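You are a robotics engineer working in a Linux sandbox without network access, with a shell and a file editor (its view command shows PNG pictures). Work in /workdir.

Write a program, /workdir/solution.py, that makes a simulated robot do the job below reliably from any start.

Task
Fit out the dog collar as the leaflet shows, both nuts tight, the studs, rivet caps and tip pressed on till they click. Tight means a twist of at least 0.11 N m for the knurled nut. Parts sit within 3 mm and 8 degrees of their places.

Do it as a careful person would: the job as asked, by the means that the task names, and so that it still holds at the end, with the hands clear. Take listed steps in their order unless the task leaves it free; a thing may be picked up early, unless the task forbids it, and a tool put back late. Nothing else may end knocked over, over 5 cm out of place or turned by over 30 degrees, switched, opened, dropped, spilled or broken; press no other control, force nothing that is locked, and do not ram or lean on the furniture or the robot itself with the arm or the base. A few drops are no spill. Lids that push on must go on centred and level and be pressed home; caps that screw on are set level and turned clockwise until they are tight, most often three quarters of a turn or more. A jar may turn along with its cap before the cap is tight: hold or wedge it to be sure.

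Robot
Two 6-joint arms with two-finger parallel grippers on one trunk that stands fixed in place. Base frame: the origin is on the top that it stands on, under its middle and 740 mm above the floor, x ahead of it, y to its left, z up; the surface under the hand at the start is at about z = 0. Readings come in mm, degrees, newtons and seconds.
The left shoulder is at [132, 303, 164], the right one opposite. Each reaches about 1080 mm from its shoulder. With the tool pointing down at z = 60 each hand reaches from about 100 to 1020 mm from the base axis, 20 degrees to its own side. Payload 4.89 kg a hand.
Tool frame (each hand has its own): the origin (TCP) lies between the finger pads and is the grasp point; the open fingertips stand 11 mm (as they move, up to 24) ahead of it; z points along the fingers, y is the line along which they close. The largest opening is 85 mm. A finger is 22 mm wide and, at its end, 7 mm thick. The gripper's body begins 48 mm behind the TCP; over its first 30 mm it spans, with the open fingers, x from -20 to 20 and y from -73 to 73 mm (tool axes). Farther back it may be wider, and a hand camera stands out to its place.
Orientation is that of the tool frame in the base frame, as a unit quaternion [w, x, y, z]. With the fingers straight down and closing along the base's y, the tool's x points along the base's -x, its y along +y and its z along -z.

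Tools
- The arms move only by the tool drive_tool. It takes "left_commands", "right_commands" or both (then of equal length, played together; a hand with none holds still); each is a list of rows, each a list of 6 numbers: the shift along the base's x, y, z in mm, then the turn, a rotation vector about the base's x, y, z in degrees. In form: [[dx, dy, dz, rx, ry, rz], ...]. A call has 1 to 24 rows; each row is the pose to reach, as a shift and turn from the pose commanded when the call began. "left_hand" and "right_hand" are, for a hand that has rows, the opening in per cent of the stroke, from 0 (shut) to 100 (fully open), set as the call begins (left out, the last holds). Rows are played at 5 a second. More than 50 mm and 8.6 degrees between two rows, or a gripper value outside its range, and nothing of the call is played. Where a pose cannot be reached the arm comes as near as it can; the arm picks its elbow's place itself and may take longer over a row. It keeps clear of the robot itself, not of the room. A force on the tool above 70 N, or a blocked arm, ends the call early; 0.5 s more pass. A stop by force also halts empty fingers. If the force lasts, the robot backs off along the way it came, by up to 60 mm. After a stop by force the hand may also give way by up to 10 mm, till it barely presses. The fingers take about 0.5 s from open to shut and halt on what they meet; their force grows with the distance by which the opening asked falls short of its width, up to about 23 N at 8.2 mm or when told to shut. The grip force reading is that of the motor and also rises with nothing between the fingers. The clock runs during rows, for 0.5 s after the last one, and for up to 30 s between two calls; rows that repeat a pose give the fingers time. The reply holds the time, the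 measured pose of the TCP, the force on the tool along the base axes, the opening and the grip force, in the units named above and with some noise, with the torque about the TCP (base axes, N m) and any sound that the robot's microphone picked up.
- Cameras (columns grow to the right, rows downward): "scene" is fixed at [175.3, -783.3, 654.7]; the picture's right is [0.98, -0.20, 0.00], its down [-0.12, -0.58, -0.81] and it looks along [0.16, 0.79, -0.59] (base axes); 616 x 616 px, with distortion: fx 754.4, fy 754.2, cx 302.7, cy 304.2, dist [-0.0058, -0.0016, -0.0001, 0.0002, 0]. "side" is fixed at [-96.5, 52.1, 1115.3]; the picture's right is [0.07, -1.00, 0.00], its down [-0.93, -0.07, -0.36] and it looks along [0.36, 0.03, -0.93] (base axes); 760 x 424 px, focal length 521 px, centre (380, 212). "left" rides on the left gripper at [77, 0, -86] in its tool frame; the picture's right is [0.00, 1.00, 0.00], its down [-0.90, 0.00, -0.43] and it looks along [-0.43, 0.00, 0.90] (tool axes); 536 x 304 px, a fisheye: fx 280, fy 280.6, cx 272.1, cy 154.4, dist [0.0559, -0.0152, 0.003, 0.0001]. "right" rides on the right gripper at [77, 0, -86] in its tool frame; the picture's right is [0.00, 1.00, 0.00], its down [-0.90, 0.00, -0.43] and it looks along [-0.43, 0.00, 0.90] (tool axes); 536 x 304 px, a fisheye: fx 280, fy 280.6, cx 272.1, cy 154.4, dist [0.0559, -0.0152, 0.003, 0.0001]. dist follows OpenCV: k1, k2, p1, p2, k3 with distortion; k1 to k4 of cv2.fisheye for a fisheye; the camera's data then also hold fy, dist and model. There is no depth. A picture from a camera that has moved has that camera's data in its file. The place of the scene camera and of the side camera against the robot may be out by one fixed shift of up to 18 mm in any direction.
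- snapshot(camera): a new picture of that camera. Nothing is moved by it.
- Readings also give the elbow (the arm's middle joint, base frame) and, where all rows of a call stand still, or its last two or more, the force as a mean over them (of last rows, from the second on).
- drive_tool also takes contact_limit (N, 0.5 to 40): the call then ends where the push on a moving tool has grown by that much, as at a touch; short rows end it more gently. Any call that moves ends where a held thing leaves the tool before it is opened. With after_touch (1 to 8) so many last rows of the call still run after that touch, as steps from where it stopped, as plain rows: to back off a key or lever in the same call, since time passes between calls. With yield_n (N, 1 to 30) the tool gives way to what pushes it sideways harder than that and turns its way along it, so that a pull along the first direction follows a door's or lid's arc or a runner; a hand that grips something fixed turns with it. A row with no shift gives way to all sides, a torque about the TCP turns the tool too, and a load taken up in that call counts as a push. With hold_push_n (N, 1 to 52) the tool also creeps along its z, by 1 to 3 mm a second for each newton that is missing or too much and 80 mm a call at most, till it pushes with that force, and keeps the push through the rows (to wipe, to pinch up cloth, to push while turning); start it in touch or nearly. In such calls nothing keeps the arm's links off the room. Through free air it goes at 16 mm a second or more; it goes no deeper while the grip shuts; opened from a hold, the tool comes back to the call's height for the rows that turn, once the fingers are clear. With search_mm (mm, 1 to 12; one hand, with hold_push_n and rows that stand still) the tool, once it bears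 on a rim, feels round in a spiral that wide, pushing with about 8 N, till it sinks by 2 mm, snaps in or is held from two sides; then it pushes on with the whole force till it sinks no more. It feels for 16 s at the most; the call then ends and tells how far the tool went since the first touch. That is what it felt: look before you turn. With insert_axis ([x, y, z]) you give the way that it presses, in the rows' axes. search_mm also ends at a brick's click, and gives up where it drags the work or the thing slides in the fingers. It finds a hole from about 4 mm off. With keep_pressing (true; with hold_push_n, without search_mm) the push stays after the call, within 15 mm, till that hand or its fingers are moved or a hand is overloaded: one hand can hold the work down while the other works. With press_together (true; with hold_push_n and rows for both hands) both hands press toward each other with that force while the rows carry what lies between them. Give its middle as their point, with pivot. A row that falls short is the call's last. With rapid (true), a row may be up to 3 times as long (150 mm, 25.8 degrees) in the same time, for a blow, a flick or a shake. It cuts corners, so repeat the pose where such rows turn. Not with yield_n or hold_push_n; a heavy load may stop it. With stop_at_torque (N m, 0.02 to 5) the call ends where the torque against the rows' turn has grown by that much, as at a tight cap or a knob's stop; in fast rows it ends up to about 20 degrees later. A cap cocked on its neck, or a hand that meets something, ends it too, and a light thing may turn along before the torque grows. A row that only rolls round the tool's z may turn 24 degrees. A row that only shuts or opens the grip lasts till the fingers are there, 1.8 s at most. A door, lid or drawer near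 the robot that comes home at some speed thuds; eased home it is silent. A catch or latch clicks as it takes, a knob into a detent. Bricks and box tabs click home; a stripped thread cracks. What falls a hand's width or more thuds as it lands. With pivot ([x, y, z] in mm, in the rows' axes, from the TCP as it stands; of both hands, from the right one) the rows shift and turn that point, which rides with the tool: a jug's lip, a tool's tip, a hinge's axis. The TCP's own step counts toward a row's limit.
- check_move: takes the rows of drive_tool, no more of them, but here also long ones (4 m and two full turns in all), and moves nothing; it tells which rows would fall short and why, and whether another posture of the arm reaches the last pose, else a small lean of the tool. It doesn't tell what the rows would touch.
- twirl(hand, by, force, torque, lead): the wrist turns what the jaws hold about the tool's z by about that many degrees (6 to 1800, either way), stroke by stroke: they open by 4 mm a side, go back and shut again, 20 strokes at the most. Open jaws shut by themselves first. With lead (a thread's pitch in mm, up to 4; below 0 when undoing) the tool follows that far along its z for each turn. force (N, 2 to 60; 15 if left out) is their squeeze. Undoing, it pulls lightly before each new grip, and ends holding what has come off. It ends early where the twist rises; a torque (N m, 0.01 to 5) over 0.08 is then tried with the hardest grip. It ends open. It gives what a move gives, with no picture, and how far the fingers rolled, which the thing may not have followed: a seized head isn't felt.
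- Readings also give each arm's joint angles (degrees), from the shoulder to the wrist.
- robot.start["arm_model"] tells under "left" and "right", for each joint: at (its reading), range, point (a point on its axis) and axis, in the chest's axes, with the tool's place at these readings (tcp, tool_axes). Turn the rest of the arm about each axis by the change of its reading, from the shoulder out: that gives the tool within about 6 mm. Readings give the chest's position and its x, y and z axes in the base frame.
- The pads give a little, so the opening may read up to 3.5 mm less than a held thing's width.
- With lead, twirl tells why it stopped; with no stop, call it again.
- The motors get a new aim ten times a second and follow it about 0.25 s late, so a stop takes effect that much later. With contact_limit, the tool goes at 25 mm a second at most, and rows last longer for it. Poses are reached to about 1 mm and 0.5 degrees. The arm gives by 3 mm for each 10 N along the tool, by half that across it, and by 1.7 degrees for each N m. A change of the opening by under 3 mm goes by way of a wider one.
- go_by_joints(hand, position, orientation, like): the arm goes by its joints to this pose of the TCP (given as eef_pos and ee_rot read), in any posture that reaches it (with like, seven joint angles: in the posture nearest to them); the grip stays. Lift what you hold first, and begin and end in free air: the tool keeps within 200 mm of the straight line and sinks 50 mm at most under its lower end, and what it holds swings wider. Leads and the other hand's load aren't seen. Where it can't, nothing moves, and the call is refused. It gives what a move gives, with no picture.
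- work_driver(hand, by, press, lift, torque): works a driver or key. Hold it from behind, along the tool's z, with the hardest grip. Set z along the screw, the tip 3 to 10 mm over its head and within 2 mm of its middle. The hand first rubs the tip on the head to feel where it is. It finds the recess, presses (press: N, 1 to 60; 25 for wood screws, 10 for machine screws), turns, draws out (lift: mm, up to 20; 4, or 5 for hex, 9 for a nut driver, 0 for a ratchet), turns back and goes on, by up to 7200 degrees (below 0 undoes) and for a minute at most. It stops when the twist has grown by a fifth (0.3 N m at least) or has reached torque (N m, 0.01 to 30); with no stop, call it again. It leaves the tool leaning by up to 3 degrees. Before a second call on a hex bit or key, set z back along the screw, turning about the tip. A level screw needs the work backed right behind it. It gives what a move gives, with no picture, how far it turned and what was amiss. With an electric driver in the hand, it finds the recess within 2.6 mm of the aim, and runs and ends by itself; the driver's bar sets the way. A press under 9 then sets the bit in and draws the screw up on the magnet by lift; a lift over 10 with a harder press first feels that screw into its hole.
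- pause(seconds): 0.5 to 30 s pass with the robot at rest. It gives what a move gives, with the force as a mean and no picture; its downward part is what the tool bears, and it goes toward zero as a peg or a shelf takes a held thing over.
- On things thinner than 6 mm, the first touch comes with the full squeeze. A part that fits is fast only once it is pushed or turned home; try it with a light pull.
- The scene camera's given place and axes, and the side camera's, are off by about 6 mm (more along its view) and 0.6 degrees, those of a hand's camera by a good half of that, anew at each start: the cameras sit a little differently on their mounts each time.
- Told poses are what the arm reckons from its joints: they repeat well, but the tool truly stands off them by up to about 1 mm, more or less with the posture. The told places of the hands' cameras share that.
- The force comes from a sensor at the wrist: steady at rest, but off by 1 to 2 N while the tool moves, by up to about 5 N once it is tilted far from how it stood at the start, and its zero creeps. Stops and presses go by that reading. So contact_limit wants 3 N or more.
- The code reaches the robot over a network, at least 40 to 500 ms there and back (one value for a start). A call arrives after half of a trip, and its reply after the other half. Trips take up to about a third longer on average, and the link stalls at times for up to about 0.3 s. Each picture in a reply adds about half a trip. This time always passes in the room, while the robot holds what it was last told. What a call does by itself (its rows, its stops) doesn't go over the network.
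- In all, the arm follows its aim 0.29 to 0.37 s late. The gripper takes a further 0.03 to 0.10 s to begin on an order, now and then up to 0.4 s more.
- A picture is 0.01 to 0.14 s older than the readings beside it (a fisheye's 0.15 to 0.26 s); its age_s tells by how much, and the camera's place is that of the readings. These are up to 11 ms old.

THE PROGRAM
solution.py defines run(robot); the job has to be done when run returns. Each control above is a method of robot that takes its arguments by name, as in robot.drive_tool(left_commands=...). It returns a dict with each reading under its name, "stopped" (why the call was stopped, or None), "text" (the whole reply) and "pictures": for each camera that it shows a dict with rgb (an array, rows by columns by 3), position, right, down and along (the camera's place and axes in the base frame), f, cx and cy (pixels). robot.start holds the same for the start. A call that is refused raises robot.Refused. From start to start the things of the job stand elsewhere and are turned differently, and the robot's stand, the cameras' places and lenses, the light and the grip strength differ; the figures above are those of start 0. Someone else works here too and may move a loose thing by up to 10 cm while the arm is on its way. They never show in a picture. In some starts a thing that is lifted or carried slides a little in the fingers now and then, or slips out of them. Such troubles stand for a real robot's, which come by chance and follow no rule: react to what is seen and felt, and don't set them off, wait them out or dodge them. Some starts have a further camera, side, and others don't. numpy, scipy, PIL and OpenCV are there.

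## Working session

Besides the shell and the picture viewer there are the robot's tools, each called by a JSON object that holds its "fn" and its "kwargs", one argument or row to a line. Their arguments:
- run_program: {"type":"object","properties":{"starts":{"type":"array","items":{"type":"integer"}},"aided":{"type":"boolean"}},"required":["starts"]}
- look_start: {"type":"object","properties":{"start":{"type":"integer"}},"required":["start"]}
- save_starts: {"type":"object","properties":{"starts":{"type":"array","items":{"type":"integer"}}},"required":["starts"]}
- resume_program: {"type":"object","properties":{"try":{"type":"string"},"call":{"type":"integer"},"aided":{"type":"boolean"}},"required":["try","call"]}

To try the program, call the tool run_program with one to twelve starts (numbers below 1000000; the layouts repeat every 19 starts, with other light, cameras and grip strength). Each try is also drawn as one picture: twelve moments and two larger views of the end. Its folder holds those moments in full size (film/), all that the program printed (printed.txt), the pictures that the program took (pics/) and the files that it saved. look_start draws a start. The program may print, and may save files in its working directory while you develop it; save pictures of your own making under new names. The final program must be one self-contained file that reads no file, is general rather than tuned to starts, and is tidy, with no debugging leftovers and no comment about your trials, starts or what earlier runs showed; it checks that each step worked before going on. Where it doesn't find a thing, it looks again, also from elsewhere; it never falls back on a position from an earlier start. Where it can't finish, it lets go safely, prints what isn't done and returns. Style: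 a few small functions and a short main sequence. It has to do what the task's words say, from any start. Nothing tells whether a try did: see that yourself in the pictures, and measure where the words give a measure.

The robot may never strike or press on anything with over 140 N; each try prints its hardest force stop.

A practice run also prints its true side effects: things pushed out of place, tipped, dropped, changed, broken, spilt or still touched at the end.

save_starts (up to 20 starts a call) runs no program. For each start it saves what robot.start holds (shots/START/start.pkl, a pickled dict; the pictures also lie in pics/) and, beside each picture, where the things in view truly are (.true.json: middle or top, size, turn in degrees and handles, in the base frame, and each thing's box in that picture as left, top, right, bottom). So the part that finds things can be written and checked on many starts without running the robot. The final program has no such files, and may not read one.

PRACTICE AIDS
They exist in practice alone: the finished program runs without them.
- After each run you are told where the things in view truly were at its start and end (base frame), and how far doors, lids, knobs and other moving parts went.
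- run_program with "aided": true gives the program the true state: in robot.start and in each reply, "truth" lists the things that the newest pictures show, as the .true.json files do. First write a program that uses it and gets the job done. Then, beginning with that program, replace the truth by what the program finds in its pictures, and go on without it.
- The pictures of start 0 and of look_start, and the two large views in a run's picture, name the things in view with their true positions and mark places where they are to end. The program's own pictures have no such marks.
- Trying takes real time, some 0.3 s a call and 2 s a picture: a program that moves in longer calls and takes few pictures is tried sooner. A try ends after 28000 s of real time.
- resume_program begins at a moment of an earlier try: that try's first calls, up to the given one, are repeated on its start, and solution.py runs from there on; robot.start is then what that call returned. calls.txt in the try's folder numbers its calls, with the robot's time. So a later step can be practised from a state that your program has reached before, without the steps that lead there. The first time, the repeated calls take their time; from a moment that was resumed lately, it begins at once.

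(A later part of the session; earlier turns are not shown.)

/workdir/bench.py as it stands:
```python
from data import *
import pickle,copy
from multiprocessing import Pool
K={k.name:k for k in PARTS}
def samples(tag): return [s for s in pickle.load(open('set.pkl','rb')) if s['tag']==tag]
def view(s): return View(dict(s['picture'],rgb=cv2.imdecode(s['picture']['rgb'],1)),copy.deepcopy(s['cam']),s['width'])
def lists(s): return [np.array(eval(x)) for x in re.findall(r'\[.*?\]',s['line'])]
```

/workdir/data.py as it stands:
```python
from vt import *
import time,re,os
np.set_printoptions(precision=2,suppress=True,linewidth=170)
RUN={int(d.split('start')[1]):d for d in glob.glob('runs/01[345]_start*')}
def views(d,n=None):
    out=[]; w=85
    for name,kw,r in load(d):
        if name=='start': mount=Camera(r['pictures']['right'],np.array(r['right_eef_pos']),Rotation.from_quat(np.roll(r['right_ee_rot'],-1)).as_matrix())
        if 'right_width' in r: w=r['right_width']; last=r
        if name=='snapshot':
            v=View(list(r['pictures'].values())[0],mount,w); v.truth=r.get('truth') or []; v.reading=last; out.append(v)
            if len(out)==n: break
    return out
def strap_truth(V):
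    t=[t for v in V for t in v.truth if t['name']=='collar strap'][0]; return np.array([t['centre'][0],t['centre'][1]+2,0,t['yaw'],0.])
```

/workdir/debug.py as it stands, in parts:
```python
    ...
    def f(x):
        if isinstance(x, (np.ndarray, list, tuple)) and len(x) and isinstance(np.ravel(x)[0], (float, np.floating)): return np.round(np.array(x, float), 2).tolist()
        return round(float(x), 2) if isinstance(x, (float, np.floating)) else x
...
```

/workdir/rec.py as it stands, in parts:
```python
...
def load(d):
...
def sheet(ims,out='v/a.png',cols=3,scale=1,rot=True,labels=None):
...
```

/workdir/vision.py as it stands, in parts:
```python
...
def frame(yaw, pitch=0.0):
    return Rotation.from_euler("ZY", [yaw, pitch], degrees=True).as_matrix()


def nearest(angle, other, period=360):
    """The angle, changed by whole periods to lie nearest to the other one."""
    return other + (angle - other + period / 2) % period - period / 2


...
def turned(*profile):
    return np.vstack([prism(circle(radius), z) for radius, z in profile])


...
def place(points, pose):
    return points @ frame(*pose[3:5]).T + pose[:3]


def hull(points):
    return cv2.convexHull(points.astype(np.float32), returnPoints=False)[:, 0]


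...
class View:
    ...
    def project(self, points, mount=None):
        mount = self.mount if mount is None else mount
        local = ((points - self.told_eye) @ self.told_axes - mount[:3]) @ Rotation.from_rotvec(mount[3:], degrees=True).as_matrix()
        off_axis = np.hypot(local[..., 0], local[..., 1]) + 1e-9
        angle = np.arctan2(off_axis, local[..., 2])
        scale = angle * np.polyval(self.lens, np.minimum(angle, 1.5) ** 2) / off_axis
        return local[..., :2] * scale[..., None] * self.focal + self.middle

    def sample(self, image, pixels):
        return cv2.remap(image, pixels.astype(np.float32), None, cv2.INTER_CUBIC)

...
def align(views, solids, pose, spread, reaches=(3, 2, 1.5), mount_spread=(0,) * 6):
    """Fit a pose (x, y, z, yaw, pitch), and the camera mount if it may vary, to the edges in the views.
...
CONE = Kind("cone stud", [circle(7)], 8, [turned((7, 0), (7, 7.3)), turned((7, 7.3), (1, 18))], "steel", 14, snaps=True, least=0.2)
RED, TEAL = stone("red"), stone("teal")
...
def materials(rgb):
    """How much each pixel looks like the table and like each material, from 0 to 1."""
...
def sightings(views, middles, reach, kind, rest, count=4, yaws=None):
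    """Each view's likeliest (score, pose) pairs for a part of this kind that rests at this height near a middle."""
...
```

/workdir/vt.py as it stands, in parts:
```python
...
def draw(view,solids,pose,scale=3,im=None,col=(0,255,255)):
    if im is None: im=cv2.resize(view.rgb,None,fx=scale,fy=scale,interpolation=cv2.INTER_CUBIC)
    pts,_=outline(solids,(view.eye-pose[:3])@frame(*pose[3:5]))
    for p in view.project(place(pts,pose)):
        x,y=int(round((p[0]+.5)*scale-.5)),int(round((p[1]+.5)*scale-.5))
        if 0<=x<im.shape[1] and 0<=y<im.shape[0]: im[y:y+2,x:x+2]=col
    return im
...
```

{"fn": "run_program", "kwargs": {
  "starts": [135,137,143,148],
  "aided": true
}}

```text
start 135: the program ran to its end; ended at 547 s after 488 calls; force stops 0; side effects: collar tip is still touched; picture: runs/023_start135/film.png
truly, at the start (base frame, mm): buckle middle [280.0, 205.0, 16.0], turned -105.0 degrees; lead ring middle [263.0, 143.0, 16.0], turned -105.0 degrees; cover tab middle [269.0, 61.0, 16.0], turned -105.0 degrees; name plate middle [215.0, 75.0, 15.0], turned -105.0 degrees; knurled nut middle [516.0, 44.0, 5.0], turned 174.0 degrees; rivet cap middle [495.0, -77.0, 5.0], turned 171.0 degrees; knurled nut middle [311.0, -66.0, 5.0], turned 137.0 degrees; rivet cap middle [317.0, -139.0, 5.0], turned -93.0 degrees; stone stud middle [497.0, -10.0, 7.0], turned 116.0 degrees; cone stud middle [255.0, -124.0, 9.0], turned 169.0 degrees; stone stud middle [296.0, -430.0, 7.0], turned -58.0 degrees; stone stud middle [220.0, -31.0, 7.0], turned 95.0 degrees; cone stud middle [253.0, -55.0, 9.0], turned -44.0 degrees; stone stud middle [171.0, -360.0, 7.0], turned 15.0 degrees; strap tip middle [323.0, -37.0, 5.0], turned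 -149.0 degrees; leaflet middle [567.0, -381.0, 133.0], turned -89.0 degrees
truly, at the end (base frame, mm): buckle middle [302.0, 290.0, 3.0], turned -180.0 degrees; lead ring middle [263.0, 143.0, 16.0], turned -105.0 degrees; cover tab middle [170.0, -74.0, 3.0], turned -180.0 degrees; name plate middle [162.0, 158.0, 2.0], turned 180.0 degrees; knurled nut middle [552.0, 103.0, 5.0], turned 159.0 degrees; rivet cap middle [308.0, -172.0, 5.0], turned 120.0 degrees; knurled nut middle [311.0, -66.0, 5.0], turned 137.0 degrees; rivet cap middle [251.0, -163.0, 6.0], turned 14.0 degrees; stone stud middle [309.0, -237.0, 7.0], turned -7.0 degrees; cone stud middle [227.0, -225.0, 5.0], turned 135.0 degrees; stone stud middle [385.0, -431.0, 7.0], turned -112.0 degrees; stone stud middle [157.0, -164.0, 7.0], turned -91.0 degrees; cone stud middle [223.0, -131.0, 5.0], turned -15.0 degrees; stone stud middle [249.0, -266.0, 7.0], turned -122.0 degrees; strap tip middle [376.0, 300.0, 77.0], turned -180.0 degrees; letter a type middle [365.0, 410.0, 13.0], turned 86.0 degrees
real 381 from 23:43:57

start 137: the program ran to its end; ended at 598 s after 319 calls; force stops 0; side effects: collar tip is still touched; picture: runs/023_start137/film.png
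truly, at the start (base frame, mm): buckle middle [260.0, 152.0, 16.0], turned -89.0 degrees; lead ring middle [261.0, 88.0, 16.0], turned -89.0 degrees; cover tab middle [291.0, 11.0, 16.0], turned -89.0 degrees; name plate middle [235.0, 10.0, 15.0], turned -89.0 degrees; knurled nut middle [440.0, 215.0, 5.0], turned -37.0 degrees; rivet cap middle [464.0, 14.0, 5.0], turned 30.0 degrees; knurled nut middle [482.0, 176.0, 5.0], turned -59.0 degrees; rivet cap middle [231.0, -286.0, 5.0], turned 69.0 degrees; stone stud middle [486.0, -177.0, 7.0], turned -104.0 degrees; cone stud middle [137.0, -148.0, 9.0], turned 71.0 degrees; stone stud middle [195.0, -432.0, 7.0], turned -45.0 degrees; stone stud middle [232.0, -216.0, 7.0], turned 66.0 degrees; cone stud middle [140.0, -202.0, 9.0], turned 3.0 degrees; stone stud middle [226.0, -173.0, 7.0], turned -115.0 degrees; strap tip middle [279.0, -134.0, 5.0], turned 96.0 degrees; leaflet middle [615.0, -460.0, 133.0], turned -90.0 degrees
truly, at the end (base frame, mm): buckle middle [165.0, 152.0, 3.0], turned 2.0 degrees; lead ring middle [262.0, 89.0, 16.0], turned -89.0 degrees; cover tab middle [346.0, 227.0, 3.0], turned 0.0 degrees; name plate middle [173.0, -121.0, 2.0], turned 27.0 degrees; knurled nut middle [440.0, 215.0, 5.0], turned -37.0 degrees; rivet cap middle [306.0, -74.0, 6.0], turned -149.0 degrees; knurled nut middle [396.0, 172.0, 5.0], turned -43.0 degrees; rivet cap middle [271.0, -299.0, 5.0], turned 146.0 degrees; stone stud middle [327.0, -167.0, 7.0], turned -79.0 degrees; cone stud middle [152.0, -192.0, 7.0], turned -178.0 degrees; stone stud middle [316.0, -291.0, 8.0], turned 12.0 degrees; stone stud middle [251.0, -210.0, 7.0], turned 12.0 degrees; cone stud middle [138.0, -201.0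, 9.0], turned 3.0 degrees; stone stud middle [202.0, -161.0, 7.0], turned 86.0 degrees; strap tip middle [297.0, -218.0, 78.0], turned 180.0 degrees; collar strap middle [395.0, -152.0, 22.0], turned -90.0 degrees
real 385 from 23:44:03

start 143: the program ran to its end; ended at 538 s after 324 calls; force stops 0; side effects: collar tip is still touched; picture: runs/023_start143/film.png
truly, at the start (base frame, mm): buckle middle [244.0, 197.0, 16.0], turned -77.0 degrees; lead ring middle [258.0, 135.0, 16.0], turned -77.0 degrees; cover tab middle [303.0, 65.0, 16.0], turned -77.0 degrees; name plate middle [248.0, 53.0, 15.0], turned -77.0 degrees; knurled nut middle [446.0, 282.0, 5.0], turned -27.0 degrees; rivet cap middle [509.0, -55.0, 5.0], turned 30.0 degrees; knurled nut middle [471.0, -62.0, 5.0], turned 64.0 degrees; rivet cap middle [301.0, -197.0, 5.0], turned -62.0 degrees; stone stud middle [333.0, -93.0, 7.0], turned -73.0 degrees; cone stud middle [302.0, -151.0, 9.0], turned -7.0 degrees; stone stud middle [126.0, -162.0, 7.0], turned -140.0 degrees; stone stud middle [142.0, 97.0, 7.0], turned -41.0 degrees; cone stud middle [257.0, -254.0, 9.0], turned 59.0 degrees; stone stud middle [161.0, -96.0, 7.0], turned 159.0 degrees; strap tip middle [274.0, -51.0, 5.0], turned 138.0 degrees; leaflet middle [602.0, -353.0, 133.0], turned -95.0 degrees
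truly, at the end (base frame, mm): buckle middle [162.0, 170.0, 3.0], turned 0.0 degrees; lead ring middle [258.0, 135.0, 16.0], turned -77.0 degrees; cover tab middle [319.0, 285.0, 3.0], turned 0.0 degrees; name plate middle [194.0, -25.0, 2.0], turned -3.0 degrees; knurled nut middle [446.0, 282.0, 5.0], turned -27.0 degrees; rivet cap middle [309.0, -93.0, 6.0], turned -168.0 degrees; knurled nut middle [332.0, -196.0, 5.0], turned 173.0 degrees; rivet cap middle [346.0, -133.0, 6.0], turned -34.0 degrees; stone stud middle [265.0, -95.0, 7.0], turned -17.0 degrees; cone stud middle [257.0, -139.0, 5.0], turned -30.0 degrees; stone stud middle [160.0, -195.0, 7.0], turned -37.0 degrees; stone stud middle [185.0, 38.0, 7.0], turned -14.0 degrees; cone stud middle [250.0, -276.0, 9.0], turned 138.0 degrees; stone stud middle [179.0, -132.0, 7.0], turned -167.0 degrees; strap tip middle [205.0, -174.0, 78.0], turned 180.0 degrees; tip rest middle [280.0, -325.0, 8.0], turned -90.0 degrees
real 362 from 23:44:03

start 148: the program ran to its end; ended at 491 s after 432 calls; force stops 0; side effects: collar tip is still touched; picture: runs/023_start148/film.png
truly, at the start (base frame, mm): buckle middle [277.0, 79.0, 16.0], turned -89.0 degrees; lead ring middle [278.0, 15.0, 16.0], turned -89.0 degrees; cover tab middle [307.0, -62.0, 16.0], turned -89.0 degrees; name plate middle [251.0, -63.0, 15.0], turned -89.0 degrees; knurled nut middle [407.0, 201.0, 5.0], turned 83.0 degrees; rivet cap middle [196.0, 62.0, 5.0], turned -123.0 degrees; knurled nut middle [254.0, 190.0, 5.0], turned 119.0 degrees; rivet cap middle [136.0, -147.0, 5.0], turned 140.0 degrees; stone stud middle [298.0, -360.0, 7.0], turned 156.0 degrees; cone stud middle [244.0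, -226.0, 9.0], turned 2.0 degrees; stone stud middle [222.0, -273.0, 7.0], turned -119.0 degrees; stone stud middle [177.0, -403.0, 7.0], turned -95.0 degrees; cone stud middle [156.0, -46.0, 9.0], turned -78.0 degrees; stone stud middle [293.0, -215.0, 7.0], turned -87.0 degrees; strap tip middle [111.0, -301.0, 5.0], turned -106.0 degrees; leaflet middle [582.0, -478.0, 133.0], turned -90.0 degrees
truly, at the end (base frame, mm): buckle middle [307.0, 200.0, 3.0], turned 0.0 degrees; lead ring middle [278.0, 20.0, 16.0], turned -90.0 degrees; cover tab middle [196.0, 156.0, 3.0], turned 0.0 degrees; name plate middle [179.0, -84.0, 2.0], turned 0.0 degrees; knurled nut middle [343.0, 154.0, 5.0], turned 172.0 degrees; rivet cap middle [188.0, 83.0, 6.0], turned 15.0 degrees; knurled nut middle [254.0, 190.0, 5.0], turned 119.0 degrees; rivet cap middle [187.0, -173.0, 5.0], turned -104.0 degrees; stone stud middle [314.0, -301.0, 7.0], turned 13.0 degrees; cone stud middle [244.0, -226.0, 9.0], turned 2.0 degrees; stone stud middle [250.0, -211.0, 9.0], turned -9.0 degrees; stone stud middle [259.0, -298.0, 7.0], turned -112.0 degrees; cone stud middle [133.0, -135.0, 5.0], turned -46.0 degrees; stone stud middle [302.0, -180.0, 7.0], turned -174.0 degrees; strap tip middle [231.0, -158.0, 78.0], turned -180.0 degrees; collar strap middle [395.0, -152.0, 22.0], turned -90.0 degrees
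real 364 from 23:44:03
```

```bash
cd /workdir && awk '/===== name plate/{c++} c>=1' runs/023_start143/log.txt | grep -A7 -E "^BEFORE" | cut -c1-170 | head -40; for s in 135 137 143 148; do grep -E "^LOCATE [a-z ]+ 0.5 " runs/023_start$s/log.txt | awk 'NR%4==1' | sed -E 's/.*TRUE (.*) \[.*\] yaw (\S+) tilt (\S+).*/\1 \3;/' | tr '\n' ' '; echo; done
```

```text
BEFORE TRUE name plate [194.0, -25.0, 77.0] yaw 0.0 tilt 0 [76.0, 79.0]
  #254 418.2 3 r [194.5, -23.8, 34.7] 0 F [0.0, -0.4, 0.1] Mz 0.03 w 24.1 20.7 
  #255 421.4 11 r [194.5, -23.4, 23.8] 0 F [0.0, -0.4, 0.3] Mz 0.04 w 24.1 21.1 stopped in row 11 (right hand): the force on the tool changed by as much as was asked; the
LOWERED 3 [0.5, 0.6, -3.08, -0.23, -0.23] False
  #256 424.3 10 r [194.3, 1.1, 23.5] 0 F [0.3, -2.0, 3.4] Mz 0.02 w 24.1 20.7 
  #257 426.1 4 r [194.2, -23.6, 99.3] 0 F [-0.7, 0.0, -0.3] Mz 0.0 w 24.1 20.7 
  #258 picture 74
AFTER [195.0, -24.0, 77.0]
--
BEFORE TRUE cover tab [318.0, 284.0, 79.0] yaw 0.0 tilt 0 [77.0, 82.0]
  #276 455.7 3 r [317.7, 284.1, 37.1] 0 F [0.0, 0.1, -0.4] Mz 0.01 w 30.7 20.8 
  #277 458.9 11 r [317.8, 283.8, 24.9] 0 F [-0.9, 0.0, 0.2] Mz 0.02 w 30.7 20.3 
LOWERED 3 [-0.2, -0.2, -3.98, -0.34, 0.12] False
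  #278 461.8 10 r [318.4, 309.2, 23.0] 0 F [0.7, -1.4, 4.5] Mz 0.01 w 30.7 21.3 
  #279 463.5 4 r [318.3, 284.4, 98.5] 0 F [-0.4, 0.2, -0.2] Mz 0.02 w 30.7 20.5 
  #280 picture 78
AFTER [319.0, 285.0, 78.0]
--
BEFORE TRUE buckle [162.0, 146.0, 3.0] yaw 0.0 tilt 0 [0.0, 5.0]
  #298 493.3 3 r [162.1, 145.5, 35.7] 0 F [-0.2, 0.1, 0.1] Mz 0.0 w 0.0 16.6 
  #299 496.0 11 r [162.1, 145.6, 27.1] 0 F [-0.2, -0.6, 0.5] Mz 0.0 w 0.0 17.2 stopped in row 10 (right hand): the force on the tool changed by as much as was asked; the 
LOWERED 3 [0.1, -0.4, -0.78, -0.12, 0.12] False
  #300 498.9 10 r [162.3, 170.8, 27.0] 0 F [-0.6, -2.4, 5.2] Mz 0.01 w 0.0 11.3 
  #301 500.5 3 r [162.2, 145.7, 98.3] 0 F [-0.4, 0.0, 0.1] Mz 0.0 w 0.0 17.2 
  #302 picture 82
AFTER [162.0, 170.0, 3.0]
--
BEFORE TRUE strap tip [205.0, -175.0, 80.0] yaw 180.0 tilt 0 [74.0, 86.0]
  #320 529.8 3 r [213.5, -174.1, 40.3] 0 F [0.0, 0.1, 0.2] Mz 0.01 w 38.0 21.0 
  #321 532.9 11 r [214.0, -173.9, 27.9] 0 F [-0.4, 0.5, 0.2] Mz 0.02 w 38.0 20.6 
LOWERED 3 [0.0, 0.1, -3.98, -0.46, 0.23] False
  #322 535.8 10 r [214.4, -149.1, 26.0] 0 F [-1.4, -2.0, 3.0] Mz 0.01 w 38.0 20.7 
  #323 537.5 4 r [213.7, -173.5, 98.8] 0 F [0.1, 0.5, -0.8] Mz 0.0 w 38.0 20.7 
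  #324 picture 86
AFTER [205.0, -174.0, 78.0]
rivet cap 180; stone stud 90; cone stud 0; cone stud 119; rivet cap 90; cone stud 119; stone stud 97; stone stud 90; 
rivet cap 90; stone stud 90; stone stud 139; stone stud 0; knurled nut 180; rivet cap 0; stone stud 117; stone stud 90; 
rivet cap 90; stone stud 119; stone stud 90; cone stud 119; knurled nut 0; cone stud 0; stone stud 90; stone stud 119; 
rivet cap 180; stone stud 97; cone stud 0; cone stud 119; knurled nut 180; rivet cap 90; stone stud 90; stone stud 0; stone stud 45; 
```

```bash
cd /workdir && cp set.pkl set_main.pkl && python3 mkset.py 023 && mv set.pkl set_lying.pkl && mv set_main.pkl set.pkl && cat > t1.py <<'E'
from bench import *
S=[s for s in pickle.load(open('set_lying.pkl','rb')) if re.match(r'LOCATE [a-z ]+ 0.5 ',s['line']) and s['tilt']>20 and s['picture']['position'][2]<170][::2]
ims=[];lab=[]
for s in S:
    v=view(s); c=v.project(np.array(s['centre'])).astype(int); x0=np.clip(c[0]-30,0,476); y0=np.clip(c[1]-30,0,244)
    ims.append(v.rgb[y0:y0+60,x0:x0+60]); lab.append(f"{s['kind'][:4]} {s['tilt']:.0f} y{s['yaw']:.0f} z{s['centre'][2]:.0f}")
sheet(ims,cols=7,scale=3.2,labels=lab)
E
python3 t1.py
```

```text
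228
```

View /workdir/v/a.png

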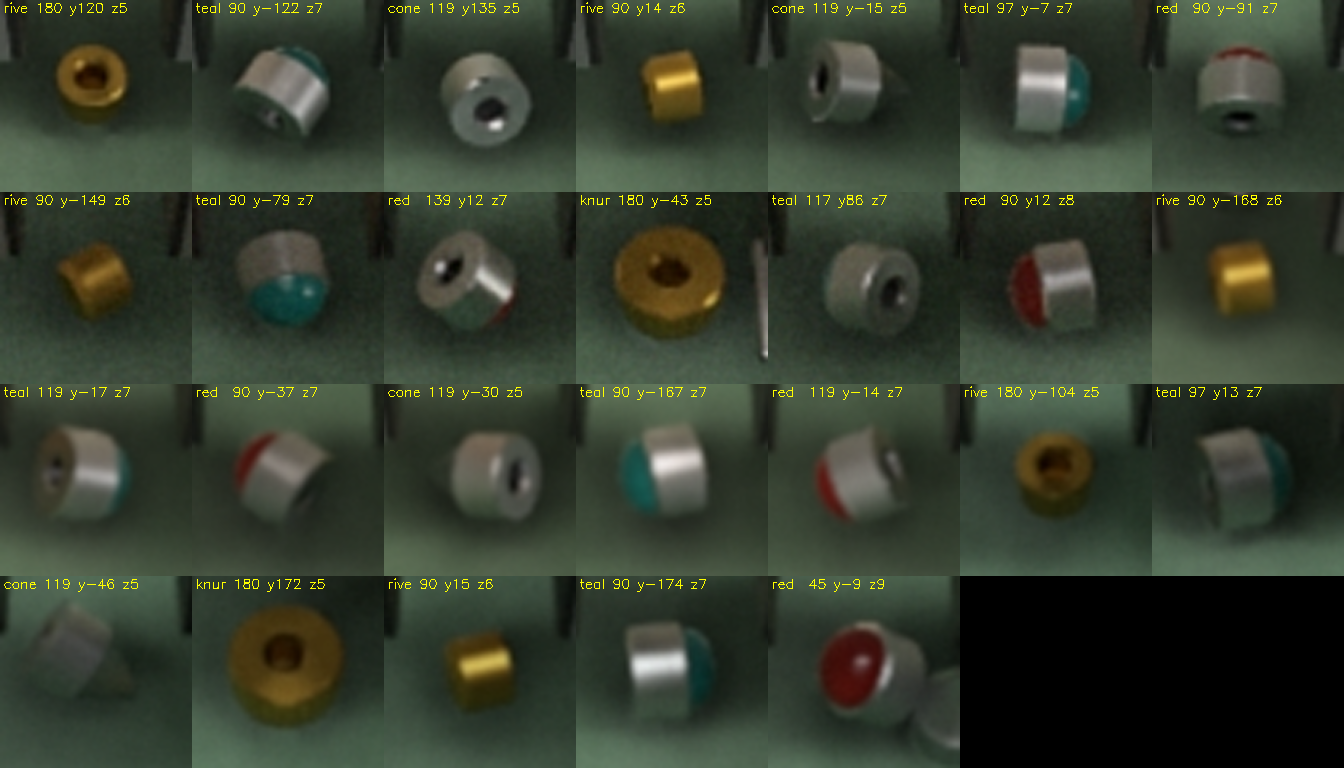

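```bash
cd /workdir && for f in runs/01[6-9]*/log.txt runs/02[012]*/log.txt; do grep -B1 -A3 "left the tool" $f | awk -v f=${f:5:12} '/left the tool/{match($0,/row [0-9]+/); printf "%s prev(%s) %s rows %s at %s %s %s %s ", f, p, $2, $3, $5,$6,$7, substr($0,RSTART,RLENGTH)} /^DROPPED/{print substr($0,index($0,"[(")), "" } {p=$2" "$5$6$7}'; echo; done | grep -v "^$" | cut -c1-230
```

```text
016_start17/ prev(202.9 [472.4,185.0,46.5]) 203.9 rows 24 at [472.5, 185.0, 46.3] row 1 016_start17/ prev(203.9 [472.5,185.0,46.3]) stopped rows in at 1 (right hand): row 1 016_start17/ prev(597.1 [273.2,-171.5,46.3]) 600.5 rows 1
018_start19/ prev(88.2 [253.1,-101.3,46.1]) 90.2 rows 15 at [333.2, -119.1, 71.9] row 7 018_start19/ prev(Mishap(reply["stopped"]) ) stopped rows in at 7 (right hand): row 7 
019_start104 prev(329.6 [499.6,365.8,41.0]) 331.7 rows 24 at [335.7, 358.6, 71.1] row 8 
020_start104 prev([505.33, 0.0,0.0]12) 587.2 rows 18 at [589.8, -194.8, 124.9] row 3 
020_start108 prev([504.57, 0.0,0.0]12) 750.4 rows 3 at [506.3, -142.7, 134.3] row 3 020_start108 prev([446.33, 0.0,0.0]12) 758.0 rows 15 at [485.9, -192.3, 124.7] row 3 
020_start117 prev(716.8 [219.7,73.7,40.6]) 721.2 rows 19 at [385.3, -105.2, 71.7] row 19 [([396.0, 144.0, 24.0], 0), ([396.0, 112.0, 26.0], 0), ([396.0, 80.0, 24.0], 0), ([395.0, -42.0, 24.0], 0), ([395.0, -74.0, 26.0], 0), ([342.
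021_start123 prev(97.5 [269.3,286.1,48.3]) 99.7 rows 24 at [293.4, 286.6, 71.3] row 8 [([276.0, 285.0, 16.0], 0)] 
021_start123 prev(336.7 [156.1,218.4,41.1]) 340.1 rows 24 at [311.5, 214.7, 72.2] row 14 [([269.0, 209.0, 18.0], 0), ([395.0, 254.0, 33.0], 0)] 
022_start126 prev(579.6 [270.2,-115.6,41.2]) 581.6 rows 18 at [291.6, -65.9, 72.1] row 8 [([395.0, 95.0, 24.0], 0), ([162.0, -198.0, 9.0], 0), ([279.0, -100.0, 7.0], 0), ([467.0, -264.0, 7.0], 0), ([395.0, 63.0, 26.0], 0), ([478.0
022_start131 prev(628.9 [296.8,-263.3,41.0]) 632.5 rows 18 at [331.6, -43.2, 71.9] row 15 [([481.0, 112.0, 7.0], 0), ([396.0, 13.0, 26.0], 0), ([322.0, -104.0, 7.0], 0), ([134.0, -57.0, 7.0], 0), ([221.0, -206.0, 9.0], 0), ([396.0
022_start131 prev(32.0 ) 850.3 rows 16 at [322.0, -172.1, 45.9] row 16 [([481.0, 112.0, 7.0], 0), ([395.0, 12.0, 26.0], 0), ([395.0, -142.0, 24.0], 0), ([395.0, -20.0, 24.0], 0), ([221.0, -206.0, 9.0], 0), ([395.0, 44.0, 24.0], 0)
022_start132 prev(838.7 [164.6,11.3,41.1]) 841.1 rows 24 at [240.2, -6.4, 72.1] row 9 [([248.0, -1.0, 12.0], 19)] 
022_start132 prev(990.6 [248.7,-7.3,38.5]) 992.3 rows 1 at [248.7, -7.6, 38.0] row 1 
022_start134 prev(43.16 ) 748.5 rows 16 at [336.4, -224.3, 72.3] row 7 [([325.0, -204.0, 27.0], 13)] 
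```

```bash
cd /workdir && cat > t6.py <<'E'
from bench import *
from dataclasses import replace
def tumbled(kind, tilt, underside):
    solids = kind.solids[::-1] + [turned((kind.width / 2, 0)), turned((2.4, 0))] if underside else kind.solids
    solids = [(solid - (0, 0, 3.7)) @ frame(0, tilt).T for solid in solids]
    level = -np.vstack(solids)[:, 2].min()
    return [solid + (0, 0, level) for solid in solids]
def posture(v,k,p):
    fits=[]
    for tilt,yaw in [(180,0),*product((90,118,140),range(0,360,30))]:
        under=(v.eye-p[:3])@frame(yaw,tilt)[:,2]<0
        S=tumbled(k,tilt,under)
        pose,share=align([v],S,np.r_[p[:3],yaw,0],[3,3,0,15*(tilt<180),0],(6,4,3,2,1.5))
        fits.append((share,tilt,pose,S))
    return sorted(fits,key=lambda f:-f[0])
def one(s):
    v=view(s); k=K[s['kind']]; t=np.r_[s['centre'][:2],0,0,0.]
    sc,p=max((sightings([v],[t],12,o,0,1)[0] for o in (k,CONE)),key=lambda s:s[0])
    up=max([align([v], k.solids, p + np.r_[shift * v.tool_axes[:2, 0], 0, 0, 0],[2,2,0,0,0]) for shift in (0,-3,3)],key=lambda f:f[1])
    F=posture(v,k,p); b=F[0]
    other=[f for f in F if abs(nearest(f[2][3]-b[2][3],0))>35][0]
    c=v.project(np.array(s['centre'])).astype(int); x0=np.clip(c[0]-30,0,476); y0=np.clip(c[1]-30,0,244)
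    im=draw(v,b[3],b[2],3)[3*y0:3*y0+180,3*x0:3*x0+180]
    return s['kind'],s['tilt'],sc,up[1],b[0],b[1],other[0],im
if __name__=='__main__':
    S=[s for s in pickle.load(open('set_lying.pkl','rb')) if re.match(r'LOCATE [a-z ]+ 0.5 ',s['line']) and s['tilt']>20 and s['picture']['position'][2]<170]
    t=time.time(); R=Pool(2).map(one,S); print(time.time()-t,len(S))
    sheet([r[-1] for r in R],cols=9,labels=[f'{r[1]:.0f}>{r[5]} {r[3]:.2f} {r[4]:.2f} {r[6]:.2f}' for r in R])
    print(np.sort([r[4]-r[3] for r in R])); print(np.sort([r[2] for r in R]))
    S=[s for s in samples('LOCATE') if not K[s['kind']].period and s['tilt']<5 and s['picture']['position'][2]<170 and s['foot'][0]<1 and s['tname']!='blank spacer'][::3]
    R=Pool(2).map(one,S); print(np.sort([r[4]-r[3] for r in R])[-30:],len(S))
E
python3 t6.py
```

```text
9.554644107818604 52
[-0.1  -0.07 -0.06 -0.06 -0.06 -0.02 -0.02 -0.    0.03  0.03  0.04  0.05  0.05  0.07  0.07  0.08  0.08  0.09  0.09  0.09  0.1   0.1   0.1   0.11  0.12  0.12  0.13  0.14
  0.16  0.16  0.16  0.16  0.17  0.17  0.18  0.19  0.2   0.2   0.22  0.23  0.23  0.23  0.23  0.24  0.24  0.24  0.25  0.28  0.31  0.32  0.33  0.35]
[0.2  0.22 0.23 0.28 0.32 0.34 0.36 0.36 0.36 0.36 0.38 0.38 0.38 0.39 0.39 0.39 0.4  0.41 0.42 0.44 0.45 0.46 0.46 0.46 0.46 0.48 0.49 0.49 0.5  0.5  0.53 0.54 0.59
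 0.59 0.59 0.65 0.68 0.7  0.7  0.71 0.72 0.73 0.73 0.75 0.76 0.76 0.77 0.77 0.81 0.81 0.84 0.85]
[-0.1  -0.1  -0.1  -0.09 -0.09 -0.09 -0.09 -0.08 -0.08 -0.07 -0.07 -0.07 -0.07 -0.06 -0.06 -0.06 -0.05 -0.05 -0.05 -0.05 -0.04 -0.04 -0.04 -0.04 -0.03 -0.02 -0.01  0.01
  0.01  0.04] 131
```

View /workdir/v/a.png

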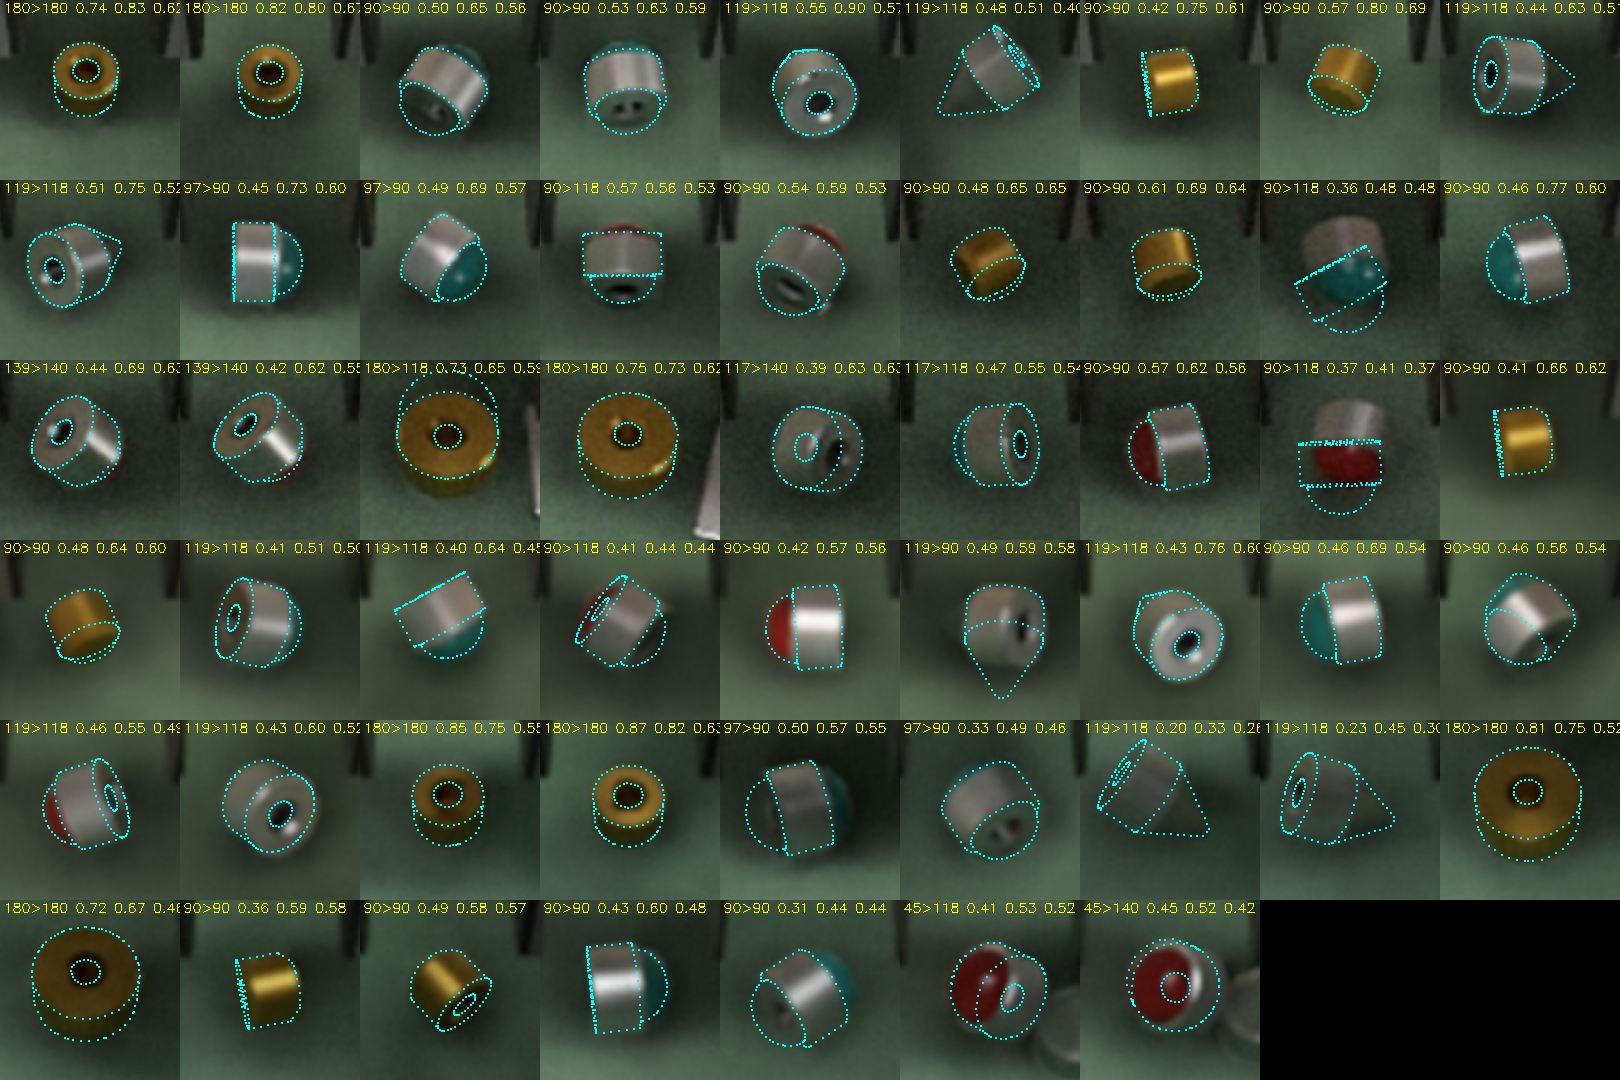

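```bash
cd /workdir && cat > t1.py <<'E'
from bench import *
A=[s for s in samples('LOCATE') if s['tilt']<5 and s['picture']['position'][2]<170]
S=sum(([s for s in A if s['tname']==n][::9][:8] for n in ('knurled nut','rivet cap','cone stud')),[])
ims=[]
for s in S:
    v=view(s); c=v.project(np.array(s['centre'])).astype(int); x0=np.clip(c[0]-30,0,476); y0=np.clip(c[1]-30,0,244)
    ims.append(v.rgb[y0:y0+60,x0:x0+60])
sheet(ims,cols=8,scale=2.5)
E
python3 t1.py
```

```text
(no output)
```

View /workdir/v/a.png

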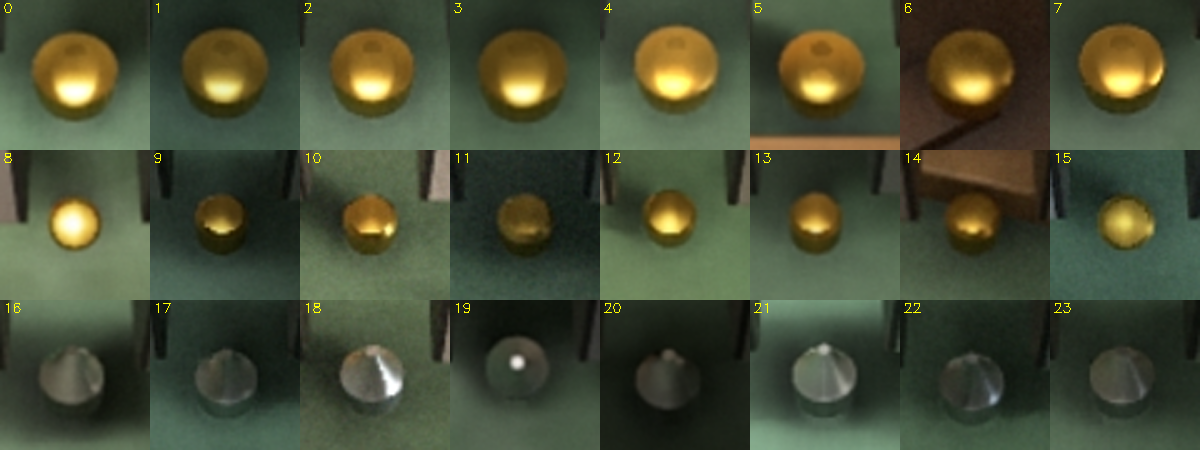

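```bash
cd /workdir && cat > t6.py <<'E'
from bench import *
from dataclasses import replace
def tipped(kind, tilt, underside):
    solids = kind.solids[::-1] + [turned((kind.width / 2, 0)), turned((2.4, 0))] if underside else kind.solids
    solids = [(solid - (0, 0, 3.7)) @ frame(0, tilt).T for solid in solids]
    level = -np.vstack(solids)[:, 2].min()
    return [solid + (0, 0, level) for solid in solids]
def cues(v,k,S,pose,under,guess):
    painted=np.zeros(v.free.shape,np.float32)
    for n,solid in enumerate(S):
        px=v.project(place(solid,pose)); cv2.fillConvexPoly(painted,np.int32(16*px[hull(px)]),float(k not in(RED,TEAL) or n==(not under)),shift=4)
    x,y=np.int32(v.project(guess[:3]+(0,0,6))); w=np.s_[max(y-35,0):y+35,max(x-35,0):x+35]
    M=v.materials[k.colour][w]; E=painted[w]
    iou=(np.minimum(M,E).sum()+10)/(np.maximum(M,E).sum()+20)
    dark=0
    if under:
        rim=place(S[-1],pose); c=rim.mean(0)
        inner,outer=(np.median(v.sample(v.rgb,v.project(c+(rim-c)*f)[None]).sum(2)) for f in (0.5,1.7))
        dark=np.clip(np.log((outer+20)/(inner+20)),-.3,.6)
    return iou,dark
def posture(v,k,p):
    fits=[]
    for (tilt,yaw),shift in product([(0,0),(180,0),*product((90,118,140),range(0,360,30))],(0,-3,3)):
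        under=(v.eye-p[:3])@frame(yaw,tilt)[:,2]<0
        S=tipped(k,tilt,under)
        pose,share=align([v],S,np.r_[p[:3]+shift*v.tool_axes[:,0]*(1,1,0),yaw,0],[3,3,0,15*bool(tilt%180),0],(5,3,2,1.5))
        fits.append((share,*cues(v,k,S,pose,under,p),tilt,pose,S))
    return fits
def one(s):
    v=view(s); k=K[s['kind']]; t=np.r_[s['centre'][:2],0,0,0.]
    sc,p=max((sightings([v],[t],12,o,0,1)[0] for o in (k,CONE)),key=lambda s:s[0])
    return posture(v,k,p)
if __name__=='__main__':
    S=[s for s in pickle.load(open('set_lying.pkl','rb')) if re.match(r'LOCATE [a-z ]+ 0.5 ',s['line']) and s['tilt']>50 and s['picture']['position'][2]<170]
    U=[s for s in samples('LOCATE') if not K[s['kind']].period and s['tilt']<5 and s['picture']['position'][2]<170 and s['foot'][0]<1 and s['tname']!='blank spacer'][::3]
    t=time.time(); R=Pool(2).map(one,S+U); print(time.time()-t,len(S+U))
    pickle.dump(list(zip(S+U,R)),open('post.pkl','wb'))
E
python3 t6.py; cat > t7.py <<'E'
from bench import *
import sys
P=pickle.load(open('post.pkl','rb'))
for a,b in [(0,0),(.3,.3),(.5,.3),(.5,.5),(.8,.4)][::-1]:
    sc=lambda f:f[0]+a*f[1]+b*f[2]
    m=np.array([(s['tilt'],max(sc(f) for f in F if f[3])-max(sc(f) for f in F if not f[3])) for s,F in P])
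    print(a,b,'tumbled',np.sort(m[m[:,0]>20,1])[:6],'upright',np.sort(m[m[:,0]<20,1])[-6:])
a,b=.5,.3; ims=[];lab=[]
for s,F in P:
    f=max(F,key=sc)
    if s['tilt']<20 and not f[3]: continue
    v=view(s); c=v.project(np.array(s['centre'])).astype(int); x0=np.clip(c[0]-30,0,476); y0=np.clip(c[1]-30,0,244)
    ims.append(draw(v,f[5],f[4],3)[3*y0+15:3*y0+165,3*x0+15:3*x0+165]); lab.append(f"{s['tilt']:.0f}>{f[3]} {f[0]:.2f} {f[1]:.1f} {f[2]:.1f}")
sheet(ims,cols=9,labels=lab)
E
python3 t7.py
```

```text
72.547532081604 181
0.8 0.4 tumbled [-0.08  0.1   0.13  0.15  0.16  0.16] upright [-0.07 -0.06 -0.04 -0.04 -0.02 -0.02]
0.5 0.5 tumbled [-0.    0.12  0.14  0.15  0.18  0.18] upright [-0.06 -0.06 -0.05 -0.04 -0.02 -0.02]
0.5 0.3 tumbled [-0.07  0.09  0.09  0.1   0.1   0.11] upright [-0.07 -0.06 -0.05 -0.03 -0.02 -0.01]
0.3 0.3 tumbled [0.02 0.09 0.09 0.1  0.1  0.11] upright [-0.07 -0.06 -0.05 -0.03 -0.02 -0.01]
0 0 tumbled [-0.09 -0.09 -0.08 -0.07 -0.05 -0.04] upright [-0.02 -0.02 -0.01 -0.01 -0.01  0.02]
```

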